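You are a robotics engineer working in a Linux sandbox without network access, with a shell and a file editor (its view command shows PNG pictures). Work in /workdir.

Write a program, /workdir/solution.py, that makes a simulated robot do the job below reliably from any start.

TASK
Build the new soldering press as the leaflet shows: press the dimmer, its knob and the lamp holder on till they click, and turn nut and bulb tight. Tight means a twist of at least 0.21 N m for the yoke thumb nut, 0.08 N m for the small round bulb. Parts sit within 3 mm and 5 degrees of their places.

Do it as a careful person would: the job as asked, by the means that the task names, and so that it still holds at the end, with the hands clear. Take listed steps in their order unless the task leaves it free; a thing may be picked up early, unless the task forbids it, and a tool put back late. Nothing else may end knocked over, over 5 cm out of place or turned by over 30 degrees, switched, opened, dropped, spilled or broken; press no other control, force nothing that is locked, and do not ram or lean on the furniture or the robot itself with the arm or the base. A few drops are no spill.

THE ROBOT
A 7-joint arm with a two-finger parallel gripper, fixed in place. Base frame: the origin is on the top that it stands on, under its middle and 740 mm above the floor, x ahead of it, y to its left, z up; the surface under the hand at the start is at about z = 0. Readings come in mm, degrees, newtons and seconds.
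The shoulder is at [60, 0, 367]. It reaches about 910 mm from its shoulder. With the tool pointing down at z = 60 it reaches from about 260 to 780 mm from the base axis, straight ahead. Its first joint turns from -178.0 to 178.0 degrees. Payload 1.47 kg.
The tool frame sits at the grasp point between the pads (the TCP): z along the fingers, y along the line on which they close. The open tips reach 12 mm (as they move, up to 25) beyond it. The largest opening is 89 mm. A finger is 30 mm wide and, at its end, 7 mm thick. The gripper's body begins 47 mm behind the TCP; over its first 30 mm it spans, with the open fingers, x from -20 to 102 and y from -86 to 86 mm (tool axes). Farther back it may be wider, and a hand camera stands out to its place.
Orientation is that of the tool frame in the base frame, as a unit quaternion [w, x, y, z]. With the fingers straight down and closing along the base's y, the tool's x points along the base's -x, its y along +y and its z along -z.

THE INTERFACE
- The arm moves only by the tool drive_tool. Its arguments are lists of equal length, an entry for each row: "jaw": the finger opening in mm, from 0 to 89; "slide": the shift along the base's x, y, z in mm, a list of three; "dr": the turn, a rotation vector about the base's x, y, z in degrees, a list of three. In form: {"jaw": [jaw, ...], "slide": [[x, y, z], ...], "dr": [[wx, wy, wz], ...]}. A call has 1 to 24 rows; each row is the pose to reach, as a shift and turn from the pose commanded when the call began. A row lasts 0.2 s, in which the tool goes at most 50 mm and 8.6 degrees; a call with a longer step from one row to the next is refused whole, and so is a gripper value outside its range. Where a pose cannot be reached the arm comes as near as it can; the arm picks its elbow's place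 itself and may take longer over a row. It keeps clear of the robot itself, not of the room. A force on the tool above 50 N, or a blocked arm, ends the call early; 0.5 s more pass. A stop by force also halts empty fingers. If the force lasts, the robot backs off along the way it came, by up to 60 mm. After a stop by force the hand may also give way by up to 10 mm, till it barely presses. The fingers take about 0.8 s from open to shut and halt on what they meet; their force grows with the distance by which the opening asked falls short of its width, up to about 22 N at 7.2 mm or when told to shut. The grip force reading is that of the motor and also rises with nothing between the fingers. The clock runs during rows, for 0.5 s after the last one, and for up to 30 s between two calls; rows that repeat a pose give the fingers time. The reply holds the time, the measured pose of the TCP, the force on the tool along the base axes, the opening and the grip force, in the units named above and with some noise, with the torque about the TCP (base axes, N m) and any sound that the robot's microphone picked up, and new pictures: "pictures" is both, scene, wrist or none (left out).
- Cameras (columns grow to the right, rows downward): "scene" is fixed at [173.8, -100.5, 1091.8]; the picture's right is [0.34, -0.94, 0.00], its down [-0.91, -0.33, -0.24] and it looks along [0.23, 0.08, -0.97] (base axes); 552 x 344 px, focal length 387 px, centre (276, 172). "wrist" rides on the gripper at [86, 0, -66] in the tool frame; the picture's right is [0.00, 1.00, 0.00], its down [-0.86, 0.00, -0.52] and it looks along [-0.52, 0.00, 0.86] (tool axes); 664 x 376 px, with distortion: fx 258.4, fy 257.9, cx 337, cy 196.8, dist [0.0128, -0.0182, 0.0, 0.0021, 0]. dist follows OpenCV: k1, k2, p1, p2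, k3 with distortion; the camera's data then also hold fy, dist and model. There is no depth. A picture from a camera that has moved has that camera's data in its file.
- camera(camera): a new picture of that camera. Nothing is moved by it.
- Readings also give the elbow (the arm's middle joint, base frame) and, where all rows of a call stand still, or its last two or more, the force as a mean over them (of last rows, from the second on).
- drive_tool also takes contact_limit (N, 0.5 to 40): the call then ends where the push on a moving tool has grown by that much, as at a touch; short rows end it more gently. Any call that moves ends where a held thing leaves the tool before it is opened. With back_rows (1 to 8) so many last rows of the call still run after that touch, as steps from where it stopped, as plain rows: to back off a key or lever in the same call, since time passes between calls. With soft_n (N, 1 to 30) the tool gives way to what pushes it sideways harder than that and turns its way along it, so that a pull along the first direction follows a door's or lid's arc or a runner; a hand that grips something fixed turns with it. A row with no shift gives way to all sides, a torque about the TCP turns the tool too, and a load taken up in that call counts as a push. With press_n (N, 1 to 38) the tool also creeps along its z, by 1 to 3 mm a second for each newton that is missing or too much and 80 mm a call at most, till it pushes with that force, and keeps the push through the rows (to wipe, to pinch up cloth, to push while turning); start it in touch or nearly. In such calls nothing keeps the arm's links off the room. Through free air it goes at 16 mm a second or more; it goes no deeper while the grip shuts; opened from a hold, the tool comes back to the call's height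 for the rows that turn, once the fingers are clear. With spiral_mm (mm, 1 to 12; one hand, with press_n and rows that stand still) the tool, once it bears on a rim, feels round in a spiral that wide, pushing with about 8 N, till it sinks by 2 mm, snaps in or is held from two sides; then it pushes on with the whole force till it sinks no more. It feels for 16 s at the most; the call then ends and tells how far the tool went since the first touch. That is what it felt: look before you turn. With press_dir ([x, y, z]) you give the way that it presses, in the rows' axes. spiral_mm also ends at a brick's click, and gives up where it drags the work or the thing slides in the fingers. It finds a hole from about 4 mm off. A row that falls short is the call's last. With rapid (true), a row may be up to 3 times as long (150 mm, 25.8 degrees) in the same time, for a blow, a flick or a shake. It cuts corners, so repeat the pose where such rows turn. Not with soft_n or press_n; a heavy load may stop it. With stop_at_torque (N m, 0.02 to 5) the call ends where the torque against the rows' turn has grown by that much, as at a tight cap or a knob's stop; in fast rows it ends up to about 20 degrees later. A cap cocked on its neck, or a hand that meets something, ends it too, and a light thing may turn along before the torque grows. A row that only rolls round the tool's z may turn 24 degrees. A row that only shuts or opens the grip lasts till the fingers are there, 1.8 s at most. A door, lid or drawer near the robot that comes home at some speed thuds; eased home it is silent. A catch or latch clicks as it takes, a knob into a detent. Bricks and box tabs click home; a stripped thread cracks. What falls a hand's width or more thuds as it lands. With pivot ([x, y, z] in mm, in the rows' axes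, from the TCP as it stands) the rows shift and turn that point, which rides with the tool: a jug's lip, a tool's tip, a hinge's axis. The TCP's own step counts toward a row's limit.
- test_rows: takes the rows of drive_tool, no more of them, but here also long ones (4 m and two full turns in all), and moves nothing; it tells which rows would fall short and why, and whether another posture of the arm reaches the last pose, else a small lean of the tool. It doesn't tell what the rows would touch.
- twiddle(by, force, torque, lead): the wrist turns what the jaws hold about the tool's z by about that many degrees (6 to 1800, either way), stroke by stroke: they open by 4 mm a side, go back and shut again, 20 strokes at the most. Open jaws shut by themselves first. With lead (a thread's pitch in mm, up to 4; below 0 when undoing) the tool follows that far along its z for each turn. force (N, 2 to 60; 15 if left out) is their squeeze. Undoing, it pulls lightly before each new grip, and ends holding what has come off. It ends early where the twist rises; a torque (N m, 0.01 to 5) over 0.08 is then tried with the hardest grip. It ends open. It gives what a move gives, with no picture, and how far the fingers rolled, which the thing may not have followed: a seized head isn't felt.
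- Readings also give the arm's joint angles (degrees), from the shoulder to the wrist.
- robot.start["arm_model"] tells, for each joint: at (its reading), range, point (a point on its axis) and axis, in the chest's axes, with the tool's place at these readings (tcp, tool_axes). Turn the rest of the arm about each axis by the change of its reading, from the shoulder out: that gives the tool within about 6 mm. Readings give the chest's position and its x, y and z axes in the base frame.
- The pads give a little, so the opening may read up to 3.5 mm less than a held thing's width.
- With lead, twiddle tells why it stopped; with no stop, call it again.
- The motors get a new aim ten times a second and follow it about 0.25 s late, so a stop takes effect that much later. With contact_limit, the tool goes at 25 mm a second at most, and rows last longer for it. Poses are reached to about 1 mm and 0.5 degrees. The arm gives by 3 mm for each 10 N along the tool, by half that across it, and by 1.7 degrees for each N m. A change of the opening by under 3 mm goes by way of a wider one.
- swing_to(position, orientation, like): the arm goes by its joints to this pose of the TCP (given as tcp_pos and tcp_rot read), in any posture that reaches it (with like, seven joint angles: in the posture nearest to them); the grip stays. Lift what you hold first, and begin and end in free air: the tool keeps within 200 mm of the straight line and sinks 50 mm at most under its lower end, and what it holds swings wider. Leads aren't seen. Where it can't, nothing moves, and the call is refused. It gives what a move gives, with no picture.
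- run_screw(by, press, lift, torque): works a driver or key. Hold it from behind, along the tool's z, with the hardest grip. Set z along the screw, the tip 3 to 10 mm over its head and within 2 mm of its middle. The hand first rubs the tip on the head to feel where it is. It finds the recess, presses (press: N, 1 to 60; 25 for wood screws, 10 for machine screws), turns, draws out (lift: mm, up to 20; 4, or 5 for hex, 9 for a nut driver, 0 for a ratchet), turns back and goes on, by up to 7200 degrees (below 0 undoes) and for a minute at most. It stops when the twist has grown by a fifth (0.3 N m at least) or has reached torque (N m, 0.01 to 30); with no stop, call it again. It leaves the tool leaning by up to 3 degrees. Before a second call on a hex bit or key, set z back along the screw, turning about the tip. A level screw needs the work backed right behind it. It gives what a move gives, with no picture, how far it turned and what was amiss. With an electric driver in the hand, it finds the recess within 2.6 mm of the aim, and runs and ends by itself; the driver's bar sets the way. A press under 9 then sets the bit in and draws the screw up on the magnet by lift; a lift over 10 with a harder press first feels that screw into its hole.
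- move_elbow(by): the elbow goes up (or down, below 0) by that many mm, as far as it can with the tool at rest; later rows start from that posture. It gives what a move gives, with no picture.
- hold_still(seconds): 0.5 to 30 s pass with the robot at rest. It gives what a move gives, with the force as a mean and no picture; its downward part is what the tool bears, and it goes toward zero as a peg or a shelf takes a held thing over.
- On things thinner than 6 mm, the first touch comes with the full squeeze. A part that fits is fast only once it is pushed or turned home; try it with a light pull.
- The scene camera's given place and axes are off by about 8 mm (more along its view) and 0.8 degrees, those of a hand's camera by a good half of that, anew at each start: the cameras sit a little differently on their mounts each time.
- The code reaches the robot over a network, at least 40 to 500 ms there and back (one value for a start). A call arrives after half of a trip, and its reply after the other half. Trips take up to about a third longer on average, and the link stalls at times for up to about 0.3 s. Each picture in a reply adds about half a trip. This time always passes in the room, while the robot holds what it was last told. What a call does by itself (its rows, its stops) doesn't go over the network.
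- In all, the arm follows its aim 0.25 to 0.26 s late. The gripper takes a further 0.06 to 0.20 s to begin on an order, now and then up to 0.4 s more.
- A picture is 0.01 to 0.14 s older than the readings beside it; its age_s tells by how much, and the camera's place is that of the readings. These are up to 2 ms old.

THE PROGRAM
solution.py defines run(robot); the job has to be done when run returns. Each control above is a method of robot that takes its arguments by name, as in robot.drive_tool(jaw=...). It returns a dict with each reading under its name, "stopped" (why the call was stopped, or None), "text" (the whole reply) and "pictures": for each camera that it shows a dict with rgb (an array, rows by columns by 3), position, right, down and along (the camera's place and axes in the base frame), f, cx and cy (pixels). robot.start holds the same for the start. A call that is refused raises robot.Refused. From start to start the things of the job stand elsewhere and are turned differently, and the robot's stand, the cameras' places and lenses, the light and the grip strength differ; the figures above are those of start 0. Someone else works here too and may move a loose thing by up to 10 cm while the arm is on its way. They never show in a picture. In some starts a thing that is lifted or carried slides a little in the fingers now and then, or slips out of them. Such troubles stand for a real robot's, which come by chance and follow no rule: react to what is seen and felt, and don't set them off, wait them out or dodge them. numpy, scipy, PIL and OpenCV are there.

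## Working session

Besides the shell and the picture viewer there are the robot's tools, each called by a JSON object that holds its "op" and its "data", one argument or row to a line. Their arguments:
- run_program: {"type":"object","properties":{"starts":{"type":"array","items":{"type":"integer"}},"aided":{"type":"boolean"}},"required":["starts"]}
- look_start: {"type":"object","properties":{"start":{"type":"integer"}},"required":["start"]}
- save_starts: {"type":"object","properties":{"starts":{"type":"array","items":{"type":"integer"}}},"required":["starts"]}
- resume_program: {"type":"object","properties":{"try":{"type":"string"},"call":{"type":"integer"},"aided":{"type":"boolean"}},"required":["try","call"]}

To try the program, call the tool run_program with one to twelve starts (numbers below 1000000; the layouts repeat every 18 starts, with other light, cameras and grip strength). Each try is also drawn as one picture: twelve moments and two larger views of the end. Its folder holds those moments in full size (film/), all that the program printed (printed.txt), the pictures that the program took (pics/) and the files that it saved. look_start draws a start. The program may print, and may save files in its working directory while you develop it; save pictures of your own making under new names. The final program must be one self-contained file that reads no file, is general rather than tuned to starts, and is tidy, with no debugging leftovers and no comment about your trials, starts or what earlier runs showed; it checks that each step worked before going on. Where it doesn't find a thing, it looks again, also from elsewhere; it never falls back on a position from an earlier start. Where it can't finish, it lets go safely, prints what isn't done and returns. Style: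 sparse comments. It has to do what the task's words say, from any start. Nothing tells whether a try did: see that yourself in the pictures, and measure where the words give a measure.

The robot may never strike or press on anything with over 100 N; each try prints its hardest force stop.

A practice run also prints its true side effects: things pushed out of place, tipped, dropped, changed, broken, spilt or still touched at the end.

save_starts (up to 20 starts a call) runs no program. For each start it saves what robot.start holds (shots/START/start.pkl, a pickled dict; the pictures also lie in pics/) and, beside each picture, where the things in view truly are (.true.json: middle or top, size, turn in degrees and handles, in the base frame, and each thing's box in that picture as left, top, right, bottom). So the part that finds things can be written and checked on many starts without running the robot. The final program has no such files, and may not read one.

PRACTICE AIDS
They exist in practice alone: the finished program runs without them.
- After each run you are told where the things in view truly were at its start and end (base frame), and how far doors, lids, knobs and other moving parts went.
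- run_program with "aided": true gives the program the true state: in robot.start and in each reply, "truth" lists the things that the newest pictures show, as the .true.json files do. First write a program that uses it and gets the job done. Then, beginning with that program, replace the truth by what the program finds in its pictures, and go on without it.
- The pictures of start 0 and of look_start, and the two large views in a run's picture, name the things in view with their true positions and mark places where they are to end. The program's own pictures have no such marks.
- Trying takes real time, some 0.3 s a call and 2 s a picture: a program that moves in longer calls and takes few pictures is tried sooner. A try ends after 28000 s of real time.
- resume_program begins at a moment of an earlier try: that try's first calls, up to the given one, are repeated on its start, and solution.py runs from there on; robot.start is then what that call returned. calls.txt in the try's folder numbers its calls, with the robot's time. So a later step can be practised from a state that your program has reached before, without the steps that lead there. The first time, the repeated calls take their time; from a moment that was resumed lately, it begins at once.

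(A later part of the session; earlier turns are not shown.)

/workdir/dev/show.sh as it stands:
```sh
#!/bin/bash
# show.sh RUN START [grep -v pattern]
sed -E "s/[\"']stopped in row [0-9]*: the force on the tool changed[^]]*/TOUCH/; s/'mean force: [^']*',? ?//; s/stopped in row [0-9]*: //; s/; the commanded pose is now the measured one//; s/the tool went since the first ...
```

```bash
cd /workdir; grep -l soft_n runs/*/calls.txt dev/*.py; grep -c twiddle runs/*/calls.txt | grep -v ":0"; for r in 13 14 15 16 17 18; do echo "## $r"; bash dev/show.sh $r 7 XXX 170 | head -32; done | head -190
```

```text
runs/010_start12/calls.txt:4
runs/010_start7/calls.txt:2
## 13
1/0s in hand bulb support 0.35 n 95 [-0.2 0.2 0.1] [-0.0 -0.1 0.0] [0.2 0.1 0.2 0.1 0.2 0.3]
1/0s refit holder support 0.65 n 117 [0.4 -0.2 0.1] [-0.0 -0.1 0.0]
3/343s down [-0.7 0.2 17.2] F [-1.0 0.1 0.4] M [2.0 2.0 -2.0] 44.5   the force on the tool chang (lder 429.0 169.0 43.0 67.0 0)
4/344s step 10.5 [-0.4 -0.2 9.3] F [-0.6 -0.2 -0.7] M [0.0 2.0 1.0] 44.5   (lder 429.0 169.0 43.0 67.0 0)
5/345s step 9.0 [-0.1 0.2 8.3] F [-1.0 0.2 -0.5] M [1.0 0.0 2.0] 44.5 pop  (lder 430.0 169.0 43.0 67.0 0)
6/346s step 7.5 [-0.2 -0.3 8.0] F [0.1 0.2 1.3] M [-5.0 4.0 1.0] 44.5   (lder 430.0 169.0 43.0 67.0 0)
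7/347s step 7.0 [-0.2 -0.3 8.0] F [-1.9 -0.1 5.0] M [-11.0 10.0 1.0] 44.5   (lder 430.0 169.0 43.0 67.0 0)
8/349s step 9.0 [0.4 0.8 8.1] F [0.2 0.5 1.1] M [2.0 0.0 3.0] 44.5   (lder 429.0 168.0 43.0 67.0 0)
9/350s step 10.0 [0.2 0.7 9.8] F [0.1 1.0 -0.1] M [4.0 -3.0 -4.0] 44.5   (lder 429.0 169.0 45.0 67.0 1)
10/351s step 11.0 [-0.1 -0.3 11.4] F [-1.0 -0.3 -0.4] M [-5.0 8.0 1.0] 44.5   (lder 430.0 169.0 46.0 67.0 0)
11/352s step 12.0 [-0.0 -0.1 12.1] F [-1.2 -0.1 -0.3] M [-3.0 9.0 -1.0] 44.5   (lder 430.0 169.0 47.0 67.0 0)
12/353s step 13.0 [0.5 -0.4 12.8] F [-0.9 -1.5 -1.2] M [-11.0 8.0 -1.0] 44.5   (lder 429.0 170.0 48.0 67.0 0)
13/355s step 11.0 [-0.1 -0.5 10.4] F [-0.9 -1.2 -0.3] M [-7.0 10.0 4.0] 44.5   (lder 430.0 169.0 45.0 67.0 0)
14/356s step 9.0 [0.2 -0.2 9.3] F [-1.4 -1.2 -0.1] M [-5.0 6.0 -3.0] 44.5   (lder 430.0 169.0 44.0 67.0 0)
15/357s step 8.0 [0.1 -0.3 9.1] F [-1.0 -0.3 2.7] M [-8.0 5.0 2.0] 44.5   (lder 430.0 169.0 44.0 67.0 0)
16/358s step 7.0 [-0.1 -0.4 8.8] F [-0.4 -2.6 4.7] M [-18.0 11.0 0.0] 44.5   (lder 430.0 169.0 44.0 67.0 0)
17/360s press 6 [-0.1 -0.5 7.8] F [-1.1 -0.7 5.1] M [-15.0 13.0 -2.0] 44.5   (lder 430.0 170.0 43.0 67.0 0)
18/362s press 10 [-0.2 -0.6 7.7] F [-2.5 -1.2 9.5] M [-23.0 17.0 -1.0] 44.5   (lder 430.0 170.0 43.0 67.0 0)
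19/364s press 15 [-0.2 -0.7 7.7] F [-3.1 -2.3 14.4] M [-30.0 24.0 2.0] 44.5   (lder 430.0 170.0 43.0 67.0 0)
20/367s turn [0.4 -0.6 7.5] F [-1.7 -1.2 5.6] M [0.0 22.0 6.0] 44.5   (lder 430.0 170.0 43.0 67.0 0)
21/370s turn [0.1 -1.4 6.8] F [-2.5 0.5 7.2] M [6.0 14.0 5.0] 44.5   (lder 430.0 170.0 43.0 67.0 0)
22/371s step 7.0 [0.6 -0.5 6.9] F [0.7 1.2 0.0] M [8.0 -6.0 0.0] 44.5   (lder 429.0 169.0 43.0 66.0 1)
23/373s step 8.0 [1.0 -0.2 8.1] F [1.4 1.7 0.5] M [14.0 -10.0 0.0] 44.5   (lder 429.0 169.0 44.0 66.0 0)
24/374s step 9.0 [1.1 0.1 8.8] F [0.5 0.5 0.2] M [8.0 -1.0 2.0] 44.5   (lder 429.0 169.0 45.0 66.0 0)
25/375s step 10.0 [1.1 -0.1 9.6] F [-0.1 1.9 0.2] M [13.0 0.0 -2.0] 44.5   (lder 429.0 169.0 46.0 66.0 0)
26/376s step 11.0 [0.8 0.0 10.5] F [-0.7 2.4 -1.2] M [24.0 1.0 -2.0] 44.5   (lder 429.0 169.0 47.0 66.0 0)
27/377s step 12.0 [0.7 0.0 10.9] F [-0.6 3.3 -1.1] M [21.0 9.0 -2.0] 44.5   (lder 429.0 168.0 47.0 67.0 0)
28/378s step 10.0 [0.8 0.2 10.2] F [-0.9 2.1 0.0] M [21.0 6.0 -2.0] 44.5   (lder 429.0 169.0 46.0 66.0 0)
29/380s step 8.0 [0.9 0.3 8.2] F [-0.7 2.3 -0.3] M [17.0 14.0 -1.0] 44.5   (lder 429.0 169.0 44.0 67.0 0)
30/381s step 7.0 [0.7 0.2 8.0] F [-2.3 2.6 2.7] M [19.0 19.0 0.0] 44.5   (lder 430.0 169.0 44.0 67.0 0)
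31/382s step 6.0 [-0.2 -0.3 7.8] F [-1.9 2.7 4.6] M [18.0 20.0 -1.0] 44.5   (lder 430.0 169.0 44.0 67.0 0)
32/384s press 6 [-0.4 -0.7 7.4] F [-2.3 2.1 5.0] M [17.0 16.0 1.0] 44.5   (lder 430.0 169.0 44.0 67.0 1)
## 14
1/0s in hand bulb support 0.35 n 95 [-0.2 0.2 0.1] [-0.0 -0.1 0.0] [0.2 0.1 0.2 0.1 0.2 0.3]
1/0s refit holder support 0.65 n 117 [0.4 -0.2 0.1] [-0.0 -0.1 0.0]
3/342s down [-0.3 0.4 13.6] F [-1.5 -0.1 -0.7] M [-3.0 10.0 0.0] 44.5   (lder 429.0 169.0 43.0 67.0 0)
4/343s down [-0.2 0.4 12.3] F [-0.5 0.1 0.1] M [0.0 5.0 -3.0] 44.5   (lder 429.0 169.0 43.0 67.0 0)
5/345s open [-0.3 0.4 12.3] F [-0.4 0.1 -0.0] M [1.0 0.0 2.0] 50.7   (lder 429.0 169.0 43.0 67.0 0)
7/346s look [-0.6 0.2 7.8] F [0.4 -1.3 0.2] M [0.0 1.0 3.0] 50.7   (lder 429.0 169.0 43.0 67.0 0)
9/349s shut 1 [-0.9 -0.1 8.1] F [0.6 0.8 0.3] M [5.0 -1.0 -2.0] 44.2   (lder 429.0 169.0 43.0 67.0 0)
11/351s shut 2 [-1.0 -0.3 8.2] F [0.1 0.1 0.1] M [-1.0 0.0 0.0] 44.5   (lder 429.0 169.0 43.0 67.0 0)
13/354s shut 3 [-1.0 -0.3 8.3] F [-0.1 -0.1 -0.1] M [0.0 2.0 4.0] 44.3   (lder 429.0 169.0 43.0 67.0 0)
14/356s turn [0.4 -0.4 7.9] F [-0.1 -0.5 0.3] M [2.0 1.0 2.0] 44.3 pop  (lder 429.0 170.0 43.0 63.0 1)
15/358s turn [0.5 -0.7 7.9] F [-0.4 0.3 -0.2] M [2.0 0.0 -3.0] 44.3   (lder 429.0 170.0 43.0 34.0 1)
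16/359s turn [0.9 0.1 7.7] F [0.3 0.5 -0.4] M [1.0 0.0 1.0] 44.3   (lder 430.0 170.0 43.0 18.0 0)
17/361s turn [0.2 -1.1 7.7] F [-0.2 -0.1 3.4] M [3.0 1.0 -1.0] 44.3   (lder 430.0 170.0 43.0 17.0 1)
18/363s open [-0.0 -1.1 6.6] F [-0.2 -0.1 0.7] M [-3.0 -1.0 -1.0] 50.3   (lder 430.0 170.0 43.0 17.0 0)
20/365s look [0.2 0.7 5.8] F [-0.9 0.2 -0.6] M [0.0 -4.0 2.0] 50.3   (lder 430.0 170.0 43.0 17.0 0)
21/367s side 2.0 [-0.5 -1.7 5.9] F [-0.2 0.2 0.2] M [-1.0 -1.0 0.0] 50.3   (lder 430.0 170.0 43.0 17.0 0)
22/368s side 2.5 [-0.5 -1.7 6.0] F [0.1 0.3 -0.0] M [0.0 3.0 2.0] 50.3   (lder 430.0 170.0 43.0 17.0 0)
23/370s side 3.0 [-0.1 -2.6 5.8] F [0.1 -0.1 -0.1] M [-2.0 0.0 1.0] 50.3   (lder 430.0 170.0 43.0 17.0 0)
24/371s side 3.5 [-0.1 -2.6 5.8] F [0.1 0.0 0.2] M [0.0 0.0 3.0] 50.3   (lder 430.0 170.0 43.0 17.0 0)
25/372s side 4.0 [-1.1 -3.8 5.7] F [-0.4 0.1 0.0] M [-1.0 -1.0 0.0] 50.3   (lder 430.0 170.0 43.0 17.0 0)
26/374s side 4.5 [-1.3 -4.2 5.7] F [0.0 -0.3 0.1] M [1.0 2.0 0.0] 50.3   (lder 430.0 170.0 43.0 17.0 0)
27/375s side 5.0 [-1.5 -4.4 5.3] F [0.2 0.1 0.1] M [3.0 2.0 -2.0] 50.3   (lder 430.0 170.0 43.0 17.0 1)
28/377s side 5.5 [-1.3 -5.4 6.3] F [0.2 -0.0 -0.4] M [2.0 -2.0 -2.0] 50.3   (lder 430.0 170.0 43.0 17.0 1)
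29/378s side 6.0 [-1.3 -5.4 6.2] F [-0.0 -0.3 -0.4] M [-1.0 -3.0 1.0] 50.3   (lder 430.0 170.0 43.0 17.0 1)
30/379s side 6.5 [-2.1 -6.6 5.5] F [-0.1 -0.2 -0.4] M [3.0 -1.0 -3.0] 50.3   (lder 430.0 170.0 45.0 17.0 3)
31/381s side 7.0 [-1.7 -7.5 6.3] F [0.1 -0.0 0.3] M [3.0 1.0 2.0] 50.3   (lder 430.0 170.0 45.0 17.0 3)
32/382s side 7.5 [-1.6 -7.4 6.3] F [0.3 -0.0 -0.4] M [1.0 1.0 1.0] 50.3   (lder 430.0 170.0 45.0 17.0 3)
## 15
1/0s in hand bulb support 0.35 n 95 [-0.2 0.2 0.1] [-0.0 -0.1 0.0] [0.2 0.1 0.2 0.1 0.2 0.3]
1/0s refit holder support 0.65 n 117 [0.4 -0.2 0.1] [-0.0 -0.1 0.0]
3/342s down [-0.3 0.4 13.6] F [-1.5 -0.1 -0.7] M [-3.0 10.0 0.0] 44.5   (lder 429.0 169.0 43.0 67.0 0)
4/343s down [-0.2 0.4 12.3] F [-0.5 0.1 0.1] M [0.0 5.0 -3.0] 44.5   (lder 429.0 169.0 43.0 67.0 0)
5/345s open [-0.3 0.4 12.3] F [-0.4 0.1 -0.0] M [1.0 0.0 2.0] 50.7   (lder 429.0 169.0 43.0 67.0 0)
7/348s shut [-1.0 -0.3 8.3] F [0.2 0.1 0.1] M [1.0 0.0 1.0] 44.5   (lder 429.0 169.0 43.0 67.0 0)
8/350s press 3 [-0.9 -0.3 8.3] F [-1.0 -0.5 3.4] M [-2.0 4.0 1.0] 44.5   (lder 429.0 169.0 43.0 67.0 0)
9/352s press 6 [-0.9 -0.3 8.3] F [-1.8 -0.9 5.5] M [-3.0 12.0 0.0] 44.5   (lder 429.0 169.0 43.0 67.0 0)
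10/354s press 10 [-1.0 -0.4 8.2] F [-3.5 -1.6 9.9] M [-5.0 13.0 3.0] 44.5   (lder 429.0 169.0 43.0 67.0 0)
11/356s turn [-1.2 -0.4 7.8] F [-3.7 -1.5 10.5] M [-6.0 16.0 4.0] 44.5 pop  (lder 430.0 170.0 43.0 66.0 0)
12/358s turn [-0.9 -0.0 7.6] F [-3.6 -1.1 10.0] M [-7.0 15.0 3.0] 44.5   (lder 430.0 170.0 43.0 66.0 1)
13/360s turn [-0.5 0.2 7.5] F [-3.7 -0.9 9.8] M [-5.0 16.0 4.0] 44.5   (lder 430.0 170.0 43.0 66.0 1)
14/362s turn [-0.1 0.1 7.5] F [-4.5 -0.6 10.8] M [3.0 20.0 -1.0] 44.5   (lder 430.0 170.0 43.0 65.0 1)
15/364s open [-0.1 0.3 7.6] F [-0.0 -0.1 0.1] M [1.0 -3.0 -2.0] 51.0   (lder 430.0 169.0 43.0 65.0 0)
18/371s top [-0.7 -0.8 40.7] F [-0.2 -0.2 0.0] M [-3.0 2.0 -2.0] 0.0   the force on the tool chang (lder 430.0 169.0 43.0 65.0 0)
19/373s press 6 [-0.5 -0.9 40.5] F [-0.6 -0.6 5.5] M [-2.0 -1.0 -2.0] 0.0   (lder 430.0 169.0 43.0 65.0 0)
20/375s press 10 [-1.0 -1.5 40.8] F [-1.6 -0.7 9.7] M [-4.0 7.0 2.0] 0.0   (lder 430.0 169.0 43.0 65.0 0)
21/377s press 15 [-2.0 -2.3 40.7] F [-2.1 -1.2 14.4] M [-1.0 9.0 0.0] 0.0   (lder 430.0 169.0 43.0 65.0 1)
23/380s 3.8
29/394s holder [0.7 -42.6 -15.7] F [-1.6 -0.4 0.3] M [-2.0 6.0 1.0] 35.5   (lder 430.0 169.0 43.0 65.0 0)
30/396s press 6 [0.8 -42.4 -15.4] F [-3.4 -1.8 5.9] M [0.0 -5.0 -1.0] 35.5 snap  (lder 429.0 169.0 43.0 65.0 0)
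31/398s press 10 [0.9 -42.5 -15.4] F [-4.2 -2.8 10.1] M [1.0 8.0 -4.0] 35.5   (lder 429.0 169.0 43.0 65.0 0)
32/400s up [0.8 -42.5 -15.5] F [-3.2 -1.0 3.0] M [1.0 -6.0 3.0] 35.5   (lder 429.0 169.0 43.0 65.0 0)
33/400s up [0.8 -42.5 -15.5] F [-2.7 -0.2 0.2] M [4.0 -5.0 8.0] 35.5   (lder 429.0 169.0 43.0 65.0 0)
34/402s up [0.8 -42.5 -15.4] F [-3.0 -0.1 -3.2] M [4.0 -13.0 6.0] 35.5   (lder 429.0 169.0 43.0 65.0 0)
35/402s up [0.9 -42.4 -15.5] F [-1.4 0.2 -10.4] M [2.0 -9.0 12.0] 35.5   (lder 429.0 169.0 43.0 65.0 0)
36/404s up [0.9 -42.6 -14.7] F [0.3 -1.2 -12.2] M [-6.0 6.0 4.0] 35.5   (lder 429.0 170.0 44.0 65.0 0)
37/406s press 3 [1.2 -42.9 -15.7] F [-4.8 -4.9 3.2] M [-12.0 10.0 -9.0] 35.5   (lder 429.0 170.0 43.0 65.0 0)
38/408s press 6 [1.3 -43.0 -15.6] F [-4.9 -5.7 5.3] M [-9.0 14.0 -10.0] 35.5   (lder 429.0 170.0 43.0 65.0 0)
39/411s press 10 [1.3 -43.0 -15.6] F [-6.0 -6.6 10.1] M [-8.0 22.0 -14.0] 35.5   (lder 429.0 170.0 43.0 65.0 0)
40/413s press 15 [1.3 -43.0 -15.5] F [-6.2 -8.0 14.9] M [6.0 22.0 -8.0] 35.5   (lder 429.0 170.0 43.0 65.0 0)
41/415s open [1.4 -43.2 -15.3] F [-0.3 -0.2 -0.5] M [-2.0 -1.0 0.0] 46.7   (lder 429.0 170.0 43.0 65.0 0)
## 16
1/0s in hand bulb support 0.35 n 95 [-0.2 0.2 0.1] [-0.0 -0.1 0.0] [0.2 0.1 0.2 0.1 0.2 0.3]
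1/0s refit holder support 0.65 n 117 [0.4 -0.2 0.1] [-0.0 -0.1 0.0]
4/344s down [-0.1 -0.1 8.1] F [0.0 0.8 -1.2] M [-1.0 1.0 1.0] 44.5 pop  the force on the tool chang (lder 429.0 169.0 43.0 67.0 0)
5/346s open [0.0 0.0 8.1] F [0.1 0.0 0.0] M [-1.0 3.0 4.0] 50.6   (lder 429.0 169.0 43.0 67.0 0)
7/349s 2.8 -0.7
12/362s holder [-30.1 17.2 -25.0] F [-0.1 -0.0 0.1] M [-1.0 3.0 2.0] 35.9   (lder 429.0 169.0 43.0 67.0 0)
13/364s press [-30.1 16.9 -24.9] F [-2.1 -1.3 7.1] M [0.0 1.0 0.0] 35.9 snap  (lder 429.0 169.0 43.0 67.0 0)
14/366s open [-30.1 17.0 -25.0] F [0.0 -0.3 -0.0] M [2.0 0.0 -1.0] 46.9   (lder 429.0 169.0 43.0 67.0 0)
21/380s shut [0.6 -0.7 8.7] F [-0.4 -0.1 1.7] M [-5.0 4.0 1.0] 44.6   (lder 429.0 169.0 43.0 67.0 0)
22/385s turn [0.9 -0.9 7.6] F [1.0 -0.6 3.6] M [-8.0 -8.0 0.0] 44.6 pop  (lder 429.0 169.0 43.0 45.0 0)
23/386s open [0.8 -0.8 6.5] F [0.2 0.4 1.0] M [1.0 -2.0 0.0] 54.1   (lder 429.0 169.0 43.0 45.0 0)
25/390s shut [-1.2 0.7 6.7] F [-0.0 -0.0 0.0] M [-1.0 -1.0 -1.0] 44.7   (lder 429.0 169.0 43.0 45.0 0)
26/395s turn [0.8 -0.1 5.6] F [-2.3 2.0 0.6] M [24.0 24.0 2.0] 44.7   (lder 430.0 169.0 43.0 29.0 1)
27/396s open [-0.2 0.6 5.7] F [-0.7 0.6 -0.1] M [1.0 1.0 -1.0] 54.0   (lder 430.0 169.0 43.0 28.0 0)
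29/400s shut [-1.2 -0.8 5.4] F [-0.1 0.2 0.0] M [1.0 1.0 1.0] 44.6   (lder 430.0 169.0 43.0 28.0 0)
30/405s turn [-0.5 -0.6 4.6] F [-1.5 1.1 2.7] M [8.0 3.0 1.0] 44.6   (lder 430.0 169.0 43.0 21.0 1)
31/407s open [-1.5 -0.6 4.2] F [-0.5 -0.0 0.6] M [2.0 1.0 -2.0] 53.8   (lder 430.0 169.0 43.0 21.0 0)
33/411s shut [-0.6 -0.2 4.9] F [0.0 -0.2 -0.0] M [-1.0 1.0 2.0] 44.5   (lder 429.0 169.0 43.0 21.0 0)
34/415s turn [0.6 -0.6 3.8] F [-0.6 0.6 2.8] M [-4.0 -1.0 2.0] 44.5   (lder 430.0 170.0 43.0 11.0 0)
35/417s open [-0.0 -0.0 2.9] F [-0.4 0.2 0.6] M [1.0 -6.0 2.0] 54.0   (lder 430.0 169.0 43.0 11.0 0)
37/421s shut [-0.3 -0.0 3.3] F [0.0 0.3 0.3] M [-3.0 0.0 0.0] 44.7   (lder 429.0 169.0 43.0 11.0 0)
38/426s turn [0.4 -1.0 2.5] F [-1.5 -0.1 3.1] M [-5.0 5.0 -2.0] 44.7   (lder 430.0 169.0 43.0 -3.0 1)
39/427s open [0.4 -0.9 1.4] F [-0.3 -0.1 0.6] M [0.0 -2.0 1.0] 53.9   (lder 430.0 169.0 43.0 -3.0 0)
41/431s shut [-0.4 0.1 1.8] F [0.2 1.1 0.1] M [15.0 -3.0 -2.0] 44.5   (lder 429.0 169.0 43.0 -3.0 0)
42/433s turn [-0.7 0.2 1.6] F [2.1 1.0 2.1] M [0.0 -10.0 4.0] 44.5   (lder 430.0 169.0 43.0 -5.0 0)
46/437s M [3.0 1.0 -1.0 1.0]
47/438s turn [0.2 0.2 1.5] F [-0.1 0.3 1.5] M [1.0 -3.0 -1.0] 44.5   (lder 429.0 169.0 43.0 -7.0 0)
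51/442s M [0.0 0.0 -1.0 2.0]
52/443s turn [-0.5 -0.2 1.4] F [-0.1 0.5 1.6] M [0.0 -3.0 5.0] 44.5   (lder 430.0 169.0 43.0 -12.0 0)
56/447s M [0.0 0.0 1.0 1.0]
57/449s turn [-0.3 -0.0 1.2] F [1.4 0.0 2.8] M [-2.0 -10.0 1.0] 44.5   (lder 430.0 169.0 43.0 -13.0 0)
61/453s M [2.0 3.0 3.0 -1.0]
## 17
1/0s in hand bulb support 0.35 n 95 [-0.2 0.2 0.1] [-0.0 -0.1 0.0] [0.2 0.1 0.2 0.1 0.2 0.3]
1/0s refit holder support 0.65 n 117 [0.4 -0.2 0.1] [-0.0 -0.1 0.0]
4/344s down [-0.2 0.0 8.0] F [-0.1 0.1 -0.3] M [0.0 3.0 -3.0] pop  the force on the tool chang (lder 43.0 67.0 0)
5/347s turn 10 [-0.4 -1.5 7.0] F [-3.1 -0.1 9.1] M [2.0 17.0 5.0]   (lder 43.0 65.0 1)
10/356s turn 10 [0.6 -0.9 3.1] F [-4.1 1.7 8.7] M [22.0 18.0 1.0]   (lder 43.0 63.0 1)
15/365s turn 10 [0.8 -0.2 2.2] F [-4.7 0.5 9.5] M [20.0 25.0 1.0]   (lder 43.0 61.0 1)
20/375s turn 10 [-0.8 -1.4 1.1] F [-3.5 1.3 10.7] M [16.0 13.0 4.0]   (lder 44.0 59.0 2)
25/384s turn 10 [2.3 -1.0 -1.2] F [-3.9 4.5 7.2] M [49.0 42.0 1.0]   (lder 43.0 56.0 1)
30/393s turn 10 [1.0 0.2 0.2] F [-6.7 3.6 7.5] M [34.0 32.0 7.0]   (lder 43.0 52.0 1)
34/399s shut [-2.0 1.4 -1.0] F [-0.1 0.1 0.9] M [-2.0 -1.0 -2.0]   (lder 44.0 52.0 2)
35/401s turn 10 [-1.7 1.7 -2.1] F [-1.6 -1.7 9.8] M [-19.0 29.0 9.0]   (lder 43.0 36.0 1)
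36/403s turn 10 [-0.6 1.9 -2.0] F [-2.8 -0.1 8.9] M [-1.0 33.0 5.0]   (lder 43.0 18.0 1)
37/404s turn 10 [0.0 1.5 -2.2] F [-3.4 1.0 9.4] M [3.0 33.0 5.0]   (lder 43.0 -2.0 0)
46/421s press [10.1 -36.0 -23.4] F [-2.0 -0.5 6.7] M [0.0 0.0 5.0] snap  (lder 43.0 -2.0 0)
54/434s shut [1.3 0.4 3.2] F [0.7 1.8 1.1] M [15.0 -6.0 1.0] pop  (lder 43.0 -2.0 1)
55/436s slow [0.8 0.4 3.2] F [0.0 2.9 3.0] M [11.0 2.0 -1.0]   (lder 43.0 -5.0 1)
56/438s slow [0.5 0.3 3.3] F [-0.1 2.0 2.9] M [8.0 2.0 2.0]   (lder 43.0 -8.0 1)
57/439s slow [0.3 -0.3 3.2] F [-0.8 1.3 6.2] M [-3.0 6.0 5.0]   (lder 43.0 -11.0 0)
58/441s slow [0.4 -0.2 3.2] F [-0.3 1.8 2.8] M [7.0 -3.0 3.0]   (lder 43.0 -14.0 0)
59/443s slow [0.4 -0.3 3.2] F [-0.7 1.2 3.8] M [2.0 -2.0 5.0]   (lder 43.0 -17.0 0)
60/444s slow [0.3 -0.6 3.1] F [-0.9 1.3 6.1] M [-5.0 4.0 4.0]   (lder 43.0 -20.0 0)
61/446s slow [0.4 -0.5 3.2] F [-1.2 2.2 5.6] M [13.0 3.0 1.0]   (lder 43.0 -23.0 1)
62/448s slow [0.5 -0.2 3.2] F [-0.1 1.0 3.3] M [1.0 2.0 -3.0]   (lder 43.0 -26.0 0)
63/449s slow [0.6 -0.1 3.1] F [0.2 1.4 5.1] M [1.0 5.0 4.0]   (lder 43.0 -29.0 0)
64/451s slow [0.5 -0.3 3.1] F [1.1 0.8 5.5] M [1.0 6.0 5.0]   (lder 43.0 -32.0 0)
65/453s slow [0.3 -0.2 3.2] F [-0.1 2.4 5.6] M [5.0 7.0 5.0]   (lder 43.0 -35.0 0)
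66/454s slow [0.2 -0.5 3.2] F [0.2 1.5 7.0] M [5.0 3.0 5.0]   (lder 43.0 -38.0 1)
67/456s slow [0.3 -0.4 3.2] F [0.4 1.2 4.8] M [-3.0 0.0 1.0]   (lder 43.0 -41.0 0)
68/457s slow [0.6 -0.3 3.2] F [0.6 2.2 4.2] M [3.0 3.0 2.0]   (lder 43.0 -44.0 0)
69/459s slow [0.5 -0.4 3.1] F [0.3 1.2 4.9] M [0.0 4.0 -2.0]   (lder 43.0 -47.0 0)
70/461s slow [0.5 -0.4 3.1] F [-0.3 0.7 5.7] M [2.0 3.0 5.0]   (lder 43.0 -50.0 0)
71/462s slow [0.5 -0.2 3.2] F [1.2 1.0 4.2] M [1.0 0.0 3.0]   (lder 43.0 -53.0 0)
## 18
1/431s settle [0.4 0.2 -0.5] [24.3 14.4 0.2 142.3 0.2 23.3 -125.6] F [0.0 -0.3 -0.5] M [-2.0 1.0 -2.0] 54.1 0.0   (lder 43.0 -2.0 0)
2/432s settle [0.5 0.3 -0.4] [24.3 14.4 0.2 142.2 0.2 23.3 -125.6] F [0.5 -0.3 0.6] M [-1.0 -1.0 0.0] 54.1 0.0   (lder 43.0 -2.0 0)
3/433s settle [0.6 0.1 -1.8] [24.3 14.6 0.2 142.2 0.2 23.1 -125.6] F [0.4 0.1 -0.1] M [-1.0 1.0 -7.0] 54.1 0.0   (lder 43.0 -2.0 0)
4/434s settle [0.6 0.1 -1.7] [24.3 14.6 0.2 142.2 0.2 23.1 -125.6] F [0.1 0.3 0.0] M [3.0 -3.0 -1.0] 54.1 0.0   (lder 43.0 -2.0 0)
5/435s settle [-0.3 0.1 -1.6] [24.4 14.5 0.2 142.4 0.2 23.0 -125.5] F [-0.2 -0.1 -1.0] M [1.0 0.0 1.0] 54.1 0.0   (lder 43.0 -2.0 0)
6/436s roll [-0.3 0.3 -1.6] [23.3 14.5 1.2 142.4 -0.5 23.0 -130.2] F [0.4 -1.3 0.2] M [0.0 1.0 3.0] 54.1 0.0   (lder 43.0 -2.0 0)
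7/437s roll [-0.1 -0.2 -1.7] [22.8 14.5 1.6 142.4 -0.7 23.1 -150.2] F [0.2 -0.7 -0.3] M [2.0 -1.0 1.0] 54.1 0.1   (lder 43.0 -2.0 0)
8/439s near [-0.1 -0.1 -1.8] [22.8 14.5 1.6 142.4 -0.7 23.1 -150.1] F [0.1 0.2 0.1] M [1.0 3.0 1.0] 47.8 0.1   (lder 43.0 -2.0 0)
9/440s shut [-0.1 0.0 -0.5] [22.8 14.3 1.6 142.4 -0.7 23.2 -150.0] F [-0.9 -0.0 1.5] M [0.0 1.0 2.0] 44.8 6.2   (lder 43.0 -2.0 0)
10/441s roll [-0.1 0.0 -0.5] [23.4 14.3 1.1 142.4 -0.4 23.2 -146.6] F [0.0 -0.7 0.3] M [1.0 -1.0 16.0] 44.8 5.7   (lder 43.0 -2.0 0)
11/442s roll [-0.1 0.0 -0.5] [23.9 14.3 0.6 142.4 -0.1 23.2 -143.2] F [0.1 -0.2 -0.3] M [-3.0 1.0 15.0] 44.8 6.7   (lder 43.0 -2.0 0)
12/443s roll [-0.3 -0.1 -0.5] [24.5 14.3 0.1 142.4 0.2 23.2 -139.7] F [0.5 0.8 -2.2] M [-2.0 1.0 14.0] 44.8 6.3   (lder 43.0 -2.0 0)
13/444s roll [0.0 -0.1 -0.5] [25.1 14.3 -0.5 142.4 0.4 23.2 -136.2] F [0.5 -1.1 -0.3] M [0.0 -1.0 15.0] 44.4 5.5   (lder 43.0 -2.0 0)
14/446s roll [-0.3 -0.1 -0.5] [25.7 14.3 -1.0 142.4 0.7 23.3 -132.7] F [0.5 -0.1 -1.8] M [-2.0 2.0 17.0] 43.8 5.6   (lder 43.0 -2.0 0)
15/447s roll [0.3 -0.2 -0.4] [26.2 14.3 -1.5 142.4 1.0 23.2 -129.4] F [0.0 -0.8 0.6] M [-4.0 -1.0 15.0] 44.6 6.0   (lder 43.0 -2.0 0)
16/448s roll [-0.3 0.0 -0.4] [26.9 14.2 -2.1 142.5 1.1 23.2 -125.7] F [0.1 -0.5 -2.6] M [-1.0 2.0 17.0] 44.8 6.1   (lder 43.0 -2.0 0)
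17/449s roll [0.2 -0.2 -0.4] [27.4 14.3 -2.6 142.3 1.4 23.3 -122.2] F [-0.9 -0.9 -0.2] M [-1.0 -4.0 18.0] 44.8 5.9   (lder 43.0 -2.0 0)
18/450s roll [0.2 -0.3 -0.4] [28.0 14.3 -3.2 142.3 1.7 23.3 -118.4] F [-0.3 -0.9 0.4] M [-1.0 -1.0 12.0] 44.5 5.8   (lder 43.0 -2.0 0)
19/451s roll [0.0 -0.2 -0.4] [28.6 14.3 -3.7 142.3 2.0 23.4 -115.0] F [-0.4 0.3 1.1] M [2.0 0.0 17.0] 44.5 5.7   (lder 43.0 -2.0 0)
20/452s roll [-0.2 0.0 -0.4] [29.2 14.3 -4.2 142.3 2.3 23.4 -111.7] F [0.5 0.3 0.0] M [-1.0 0.0 18.0] 44.5 5.9   (lder 43.0 -2.0 0)
21/453s roll [-0.4 0.1 -0.4] [29.8 14.3 -4.7 142.3 2.7 23.5 -108.3] F [0.9 1.1 -1.8] M [3.0 4.0 17.0] 44.8 6.3   (lder 43.0 -2.0 0)
22/454s roll [0.0 -0.2 -0.3] [30.3 14.4 -5.3 142.3 3.0 23.5 -104.9] F [-0.3 -1.1 0.0] M [0.0 1.0 15.0] 44.8 6.5   (lder 43.0 -2.0 0)
23/455s roll [-0.4 0.1 -0.3] [30.9 14.4 -5.8 142.2 3.3 23.6 -101.4] F [1.5 0.5 -1.0] M [0.0 -3.0 14.0] 44.2 6.4   (lder 43.0 -2.0 0)
24/456s open [0.0 0.2 -0.1] [30.9 14.4 -5.8 142.2 3.3 23.7 -101.0] F [0.0 0.3 -0.2] M [0.0 2.0 5.0] 49.6 0.0   (lder 43.0 -2.0 0)
25/458s side 2.0 [1.3 1.2 -0.3] [30.9 14.6 -5.8 141.8 3.3 23.8 -101.0] F [-0.2 -0.1 -0.1] M [4.0 0.0 3.0] 49.6 0.1   (lder 43.0 -2.0 0)
26/459s side 2.5 [2.4 1.0 -0.4] [30.8 14.8 -5.7 141.6 3.3 23.9 -101.1] F [-0.4 0.1 -0.1] M [2.0 4.0 1.0] 49.6 0.5   (lder 43.0 -2.0 0)
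27/460s side 3.0 [2.3 1.6 0.3] [30.9 14.7 -5.7 141.5 3.3 24.1 -101.0] F [-1.2 -0.7 -0.2] M [-2.0 3.0 -3.0] 50.0 0.7   (lder 43.0 -2.0 0)
28/462s side 3.5 [2.5 1.5 0.2] [30.9 14.7 -5.7 141.5 3.3 24.1 -101.0] F [-2.4 -0.3 0.1] M [2.0 8.0 -4.0] 50.0 0.4   (lder 43.0 -2.0 0)
29/463s side 4.0 [2.8 1.6 0.1] [30.9 14.8 -5.7 141.3 3.3 24.3 -100.9] F [-3.4 -1.4 0.4] M [-5.0 6.0 -4.0] 50.5 2.0   (lder 43.0 -2.0 0)
```

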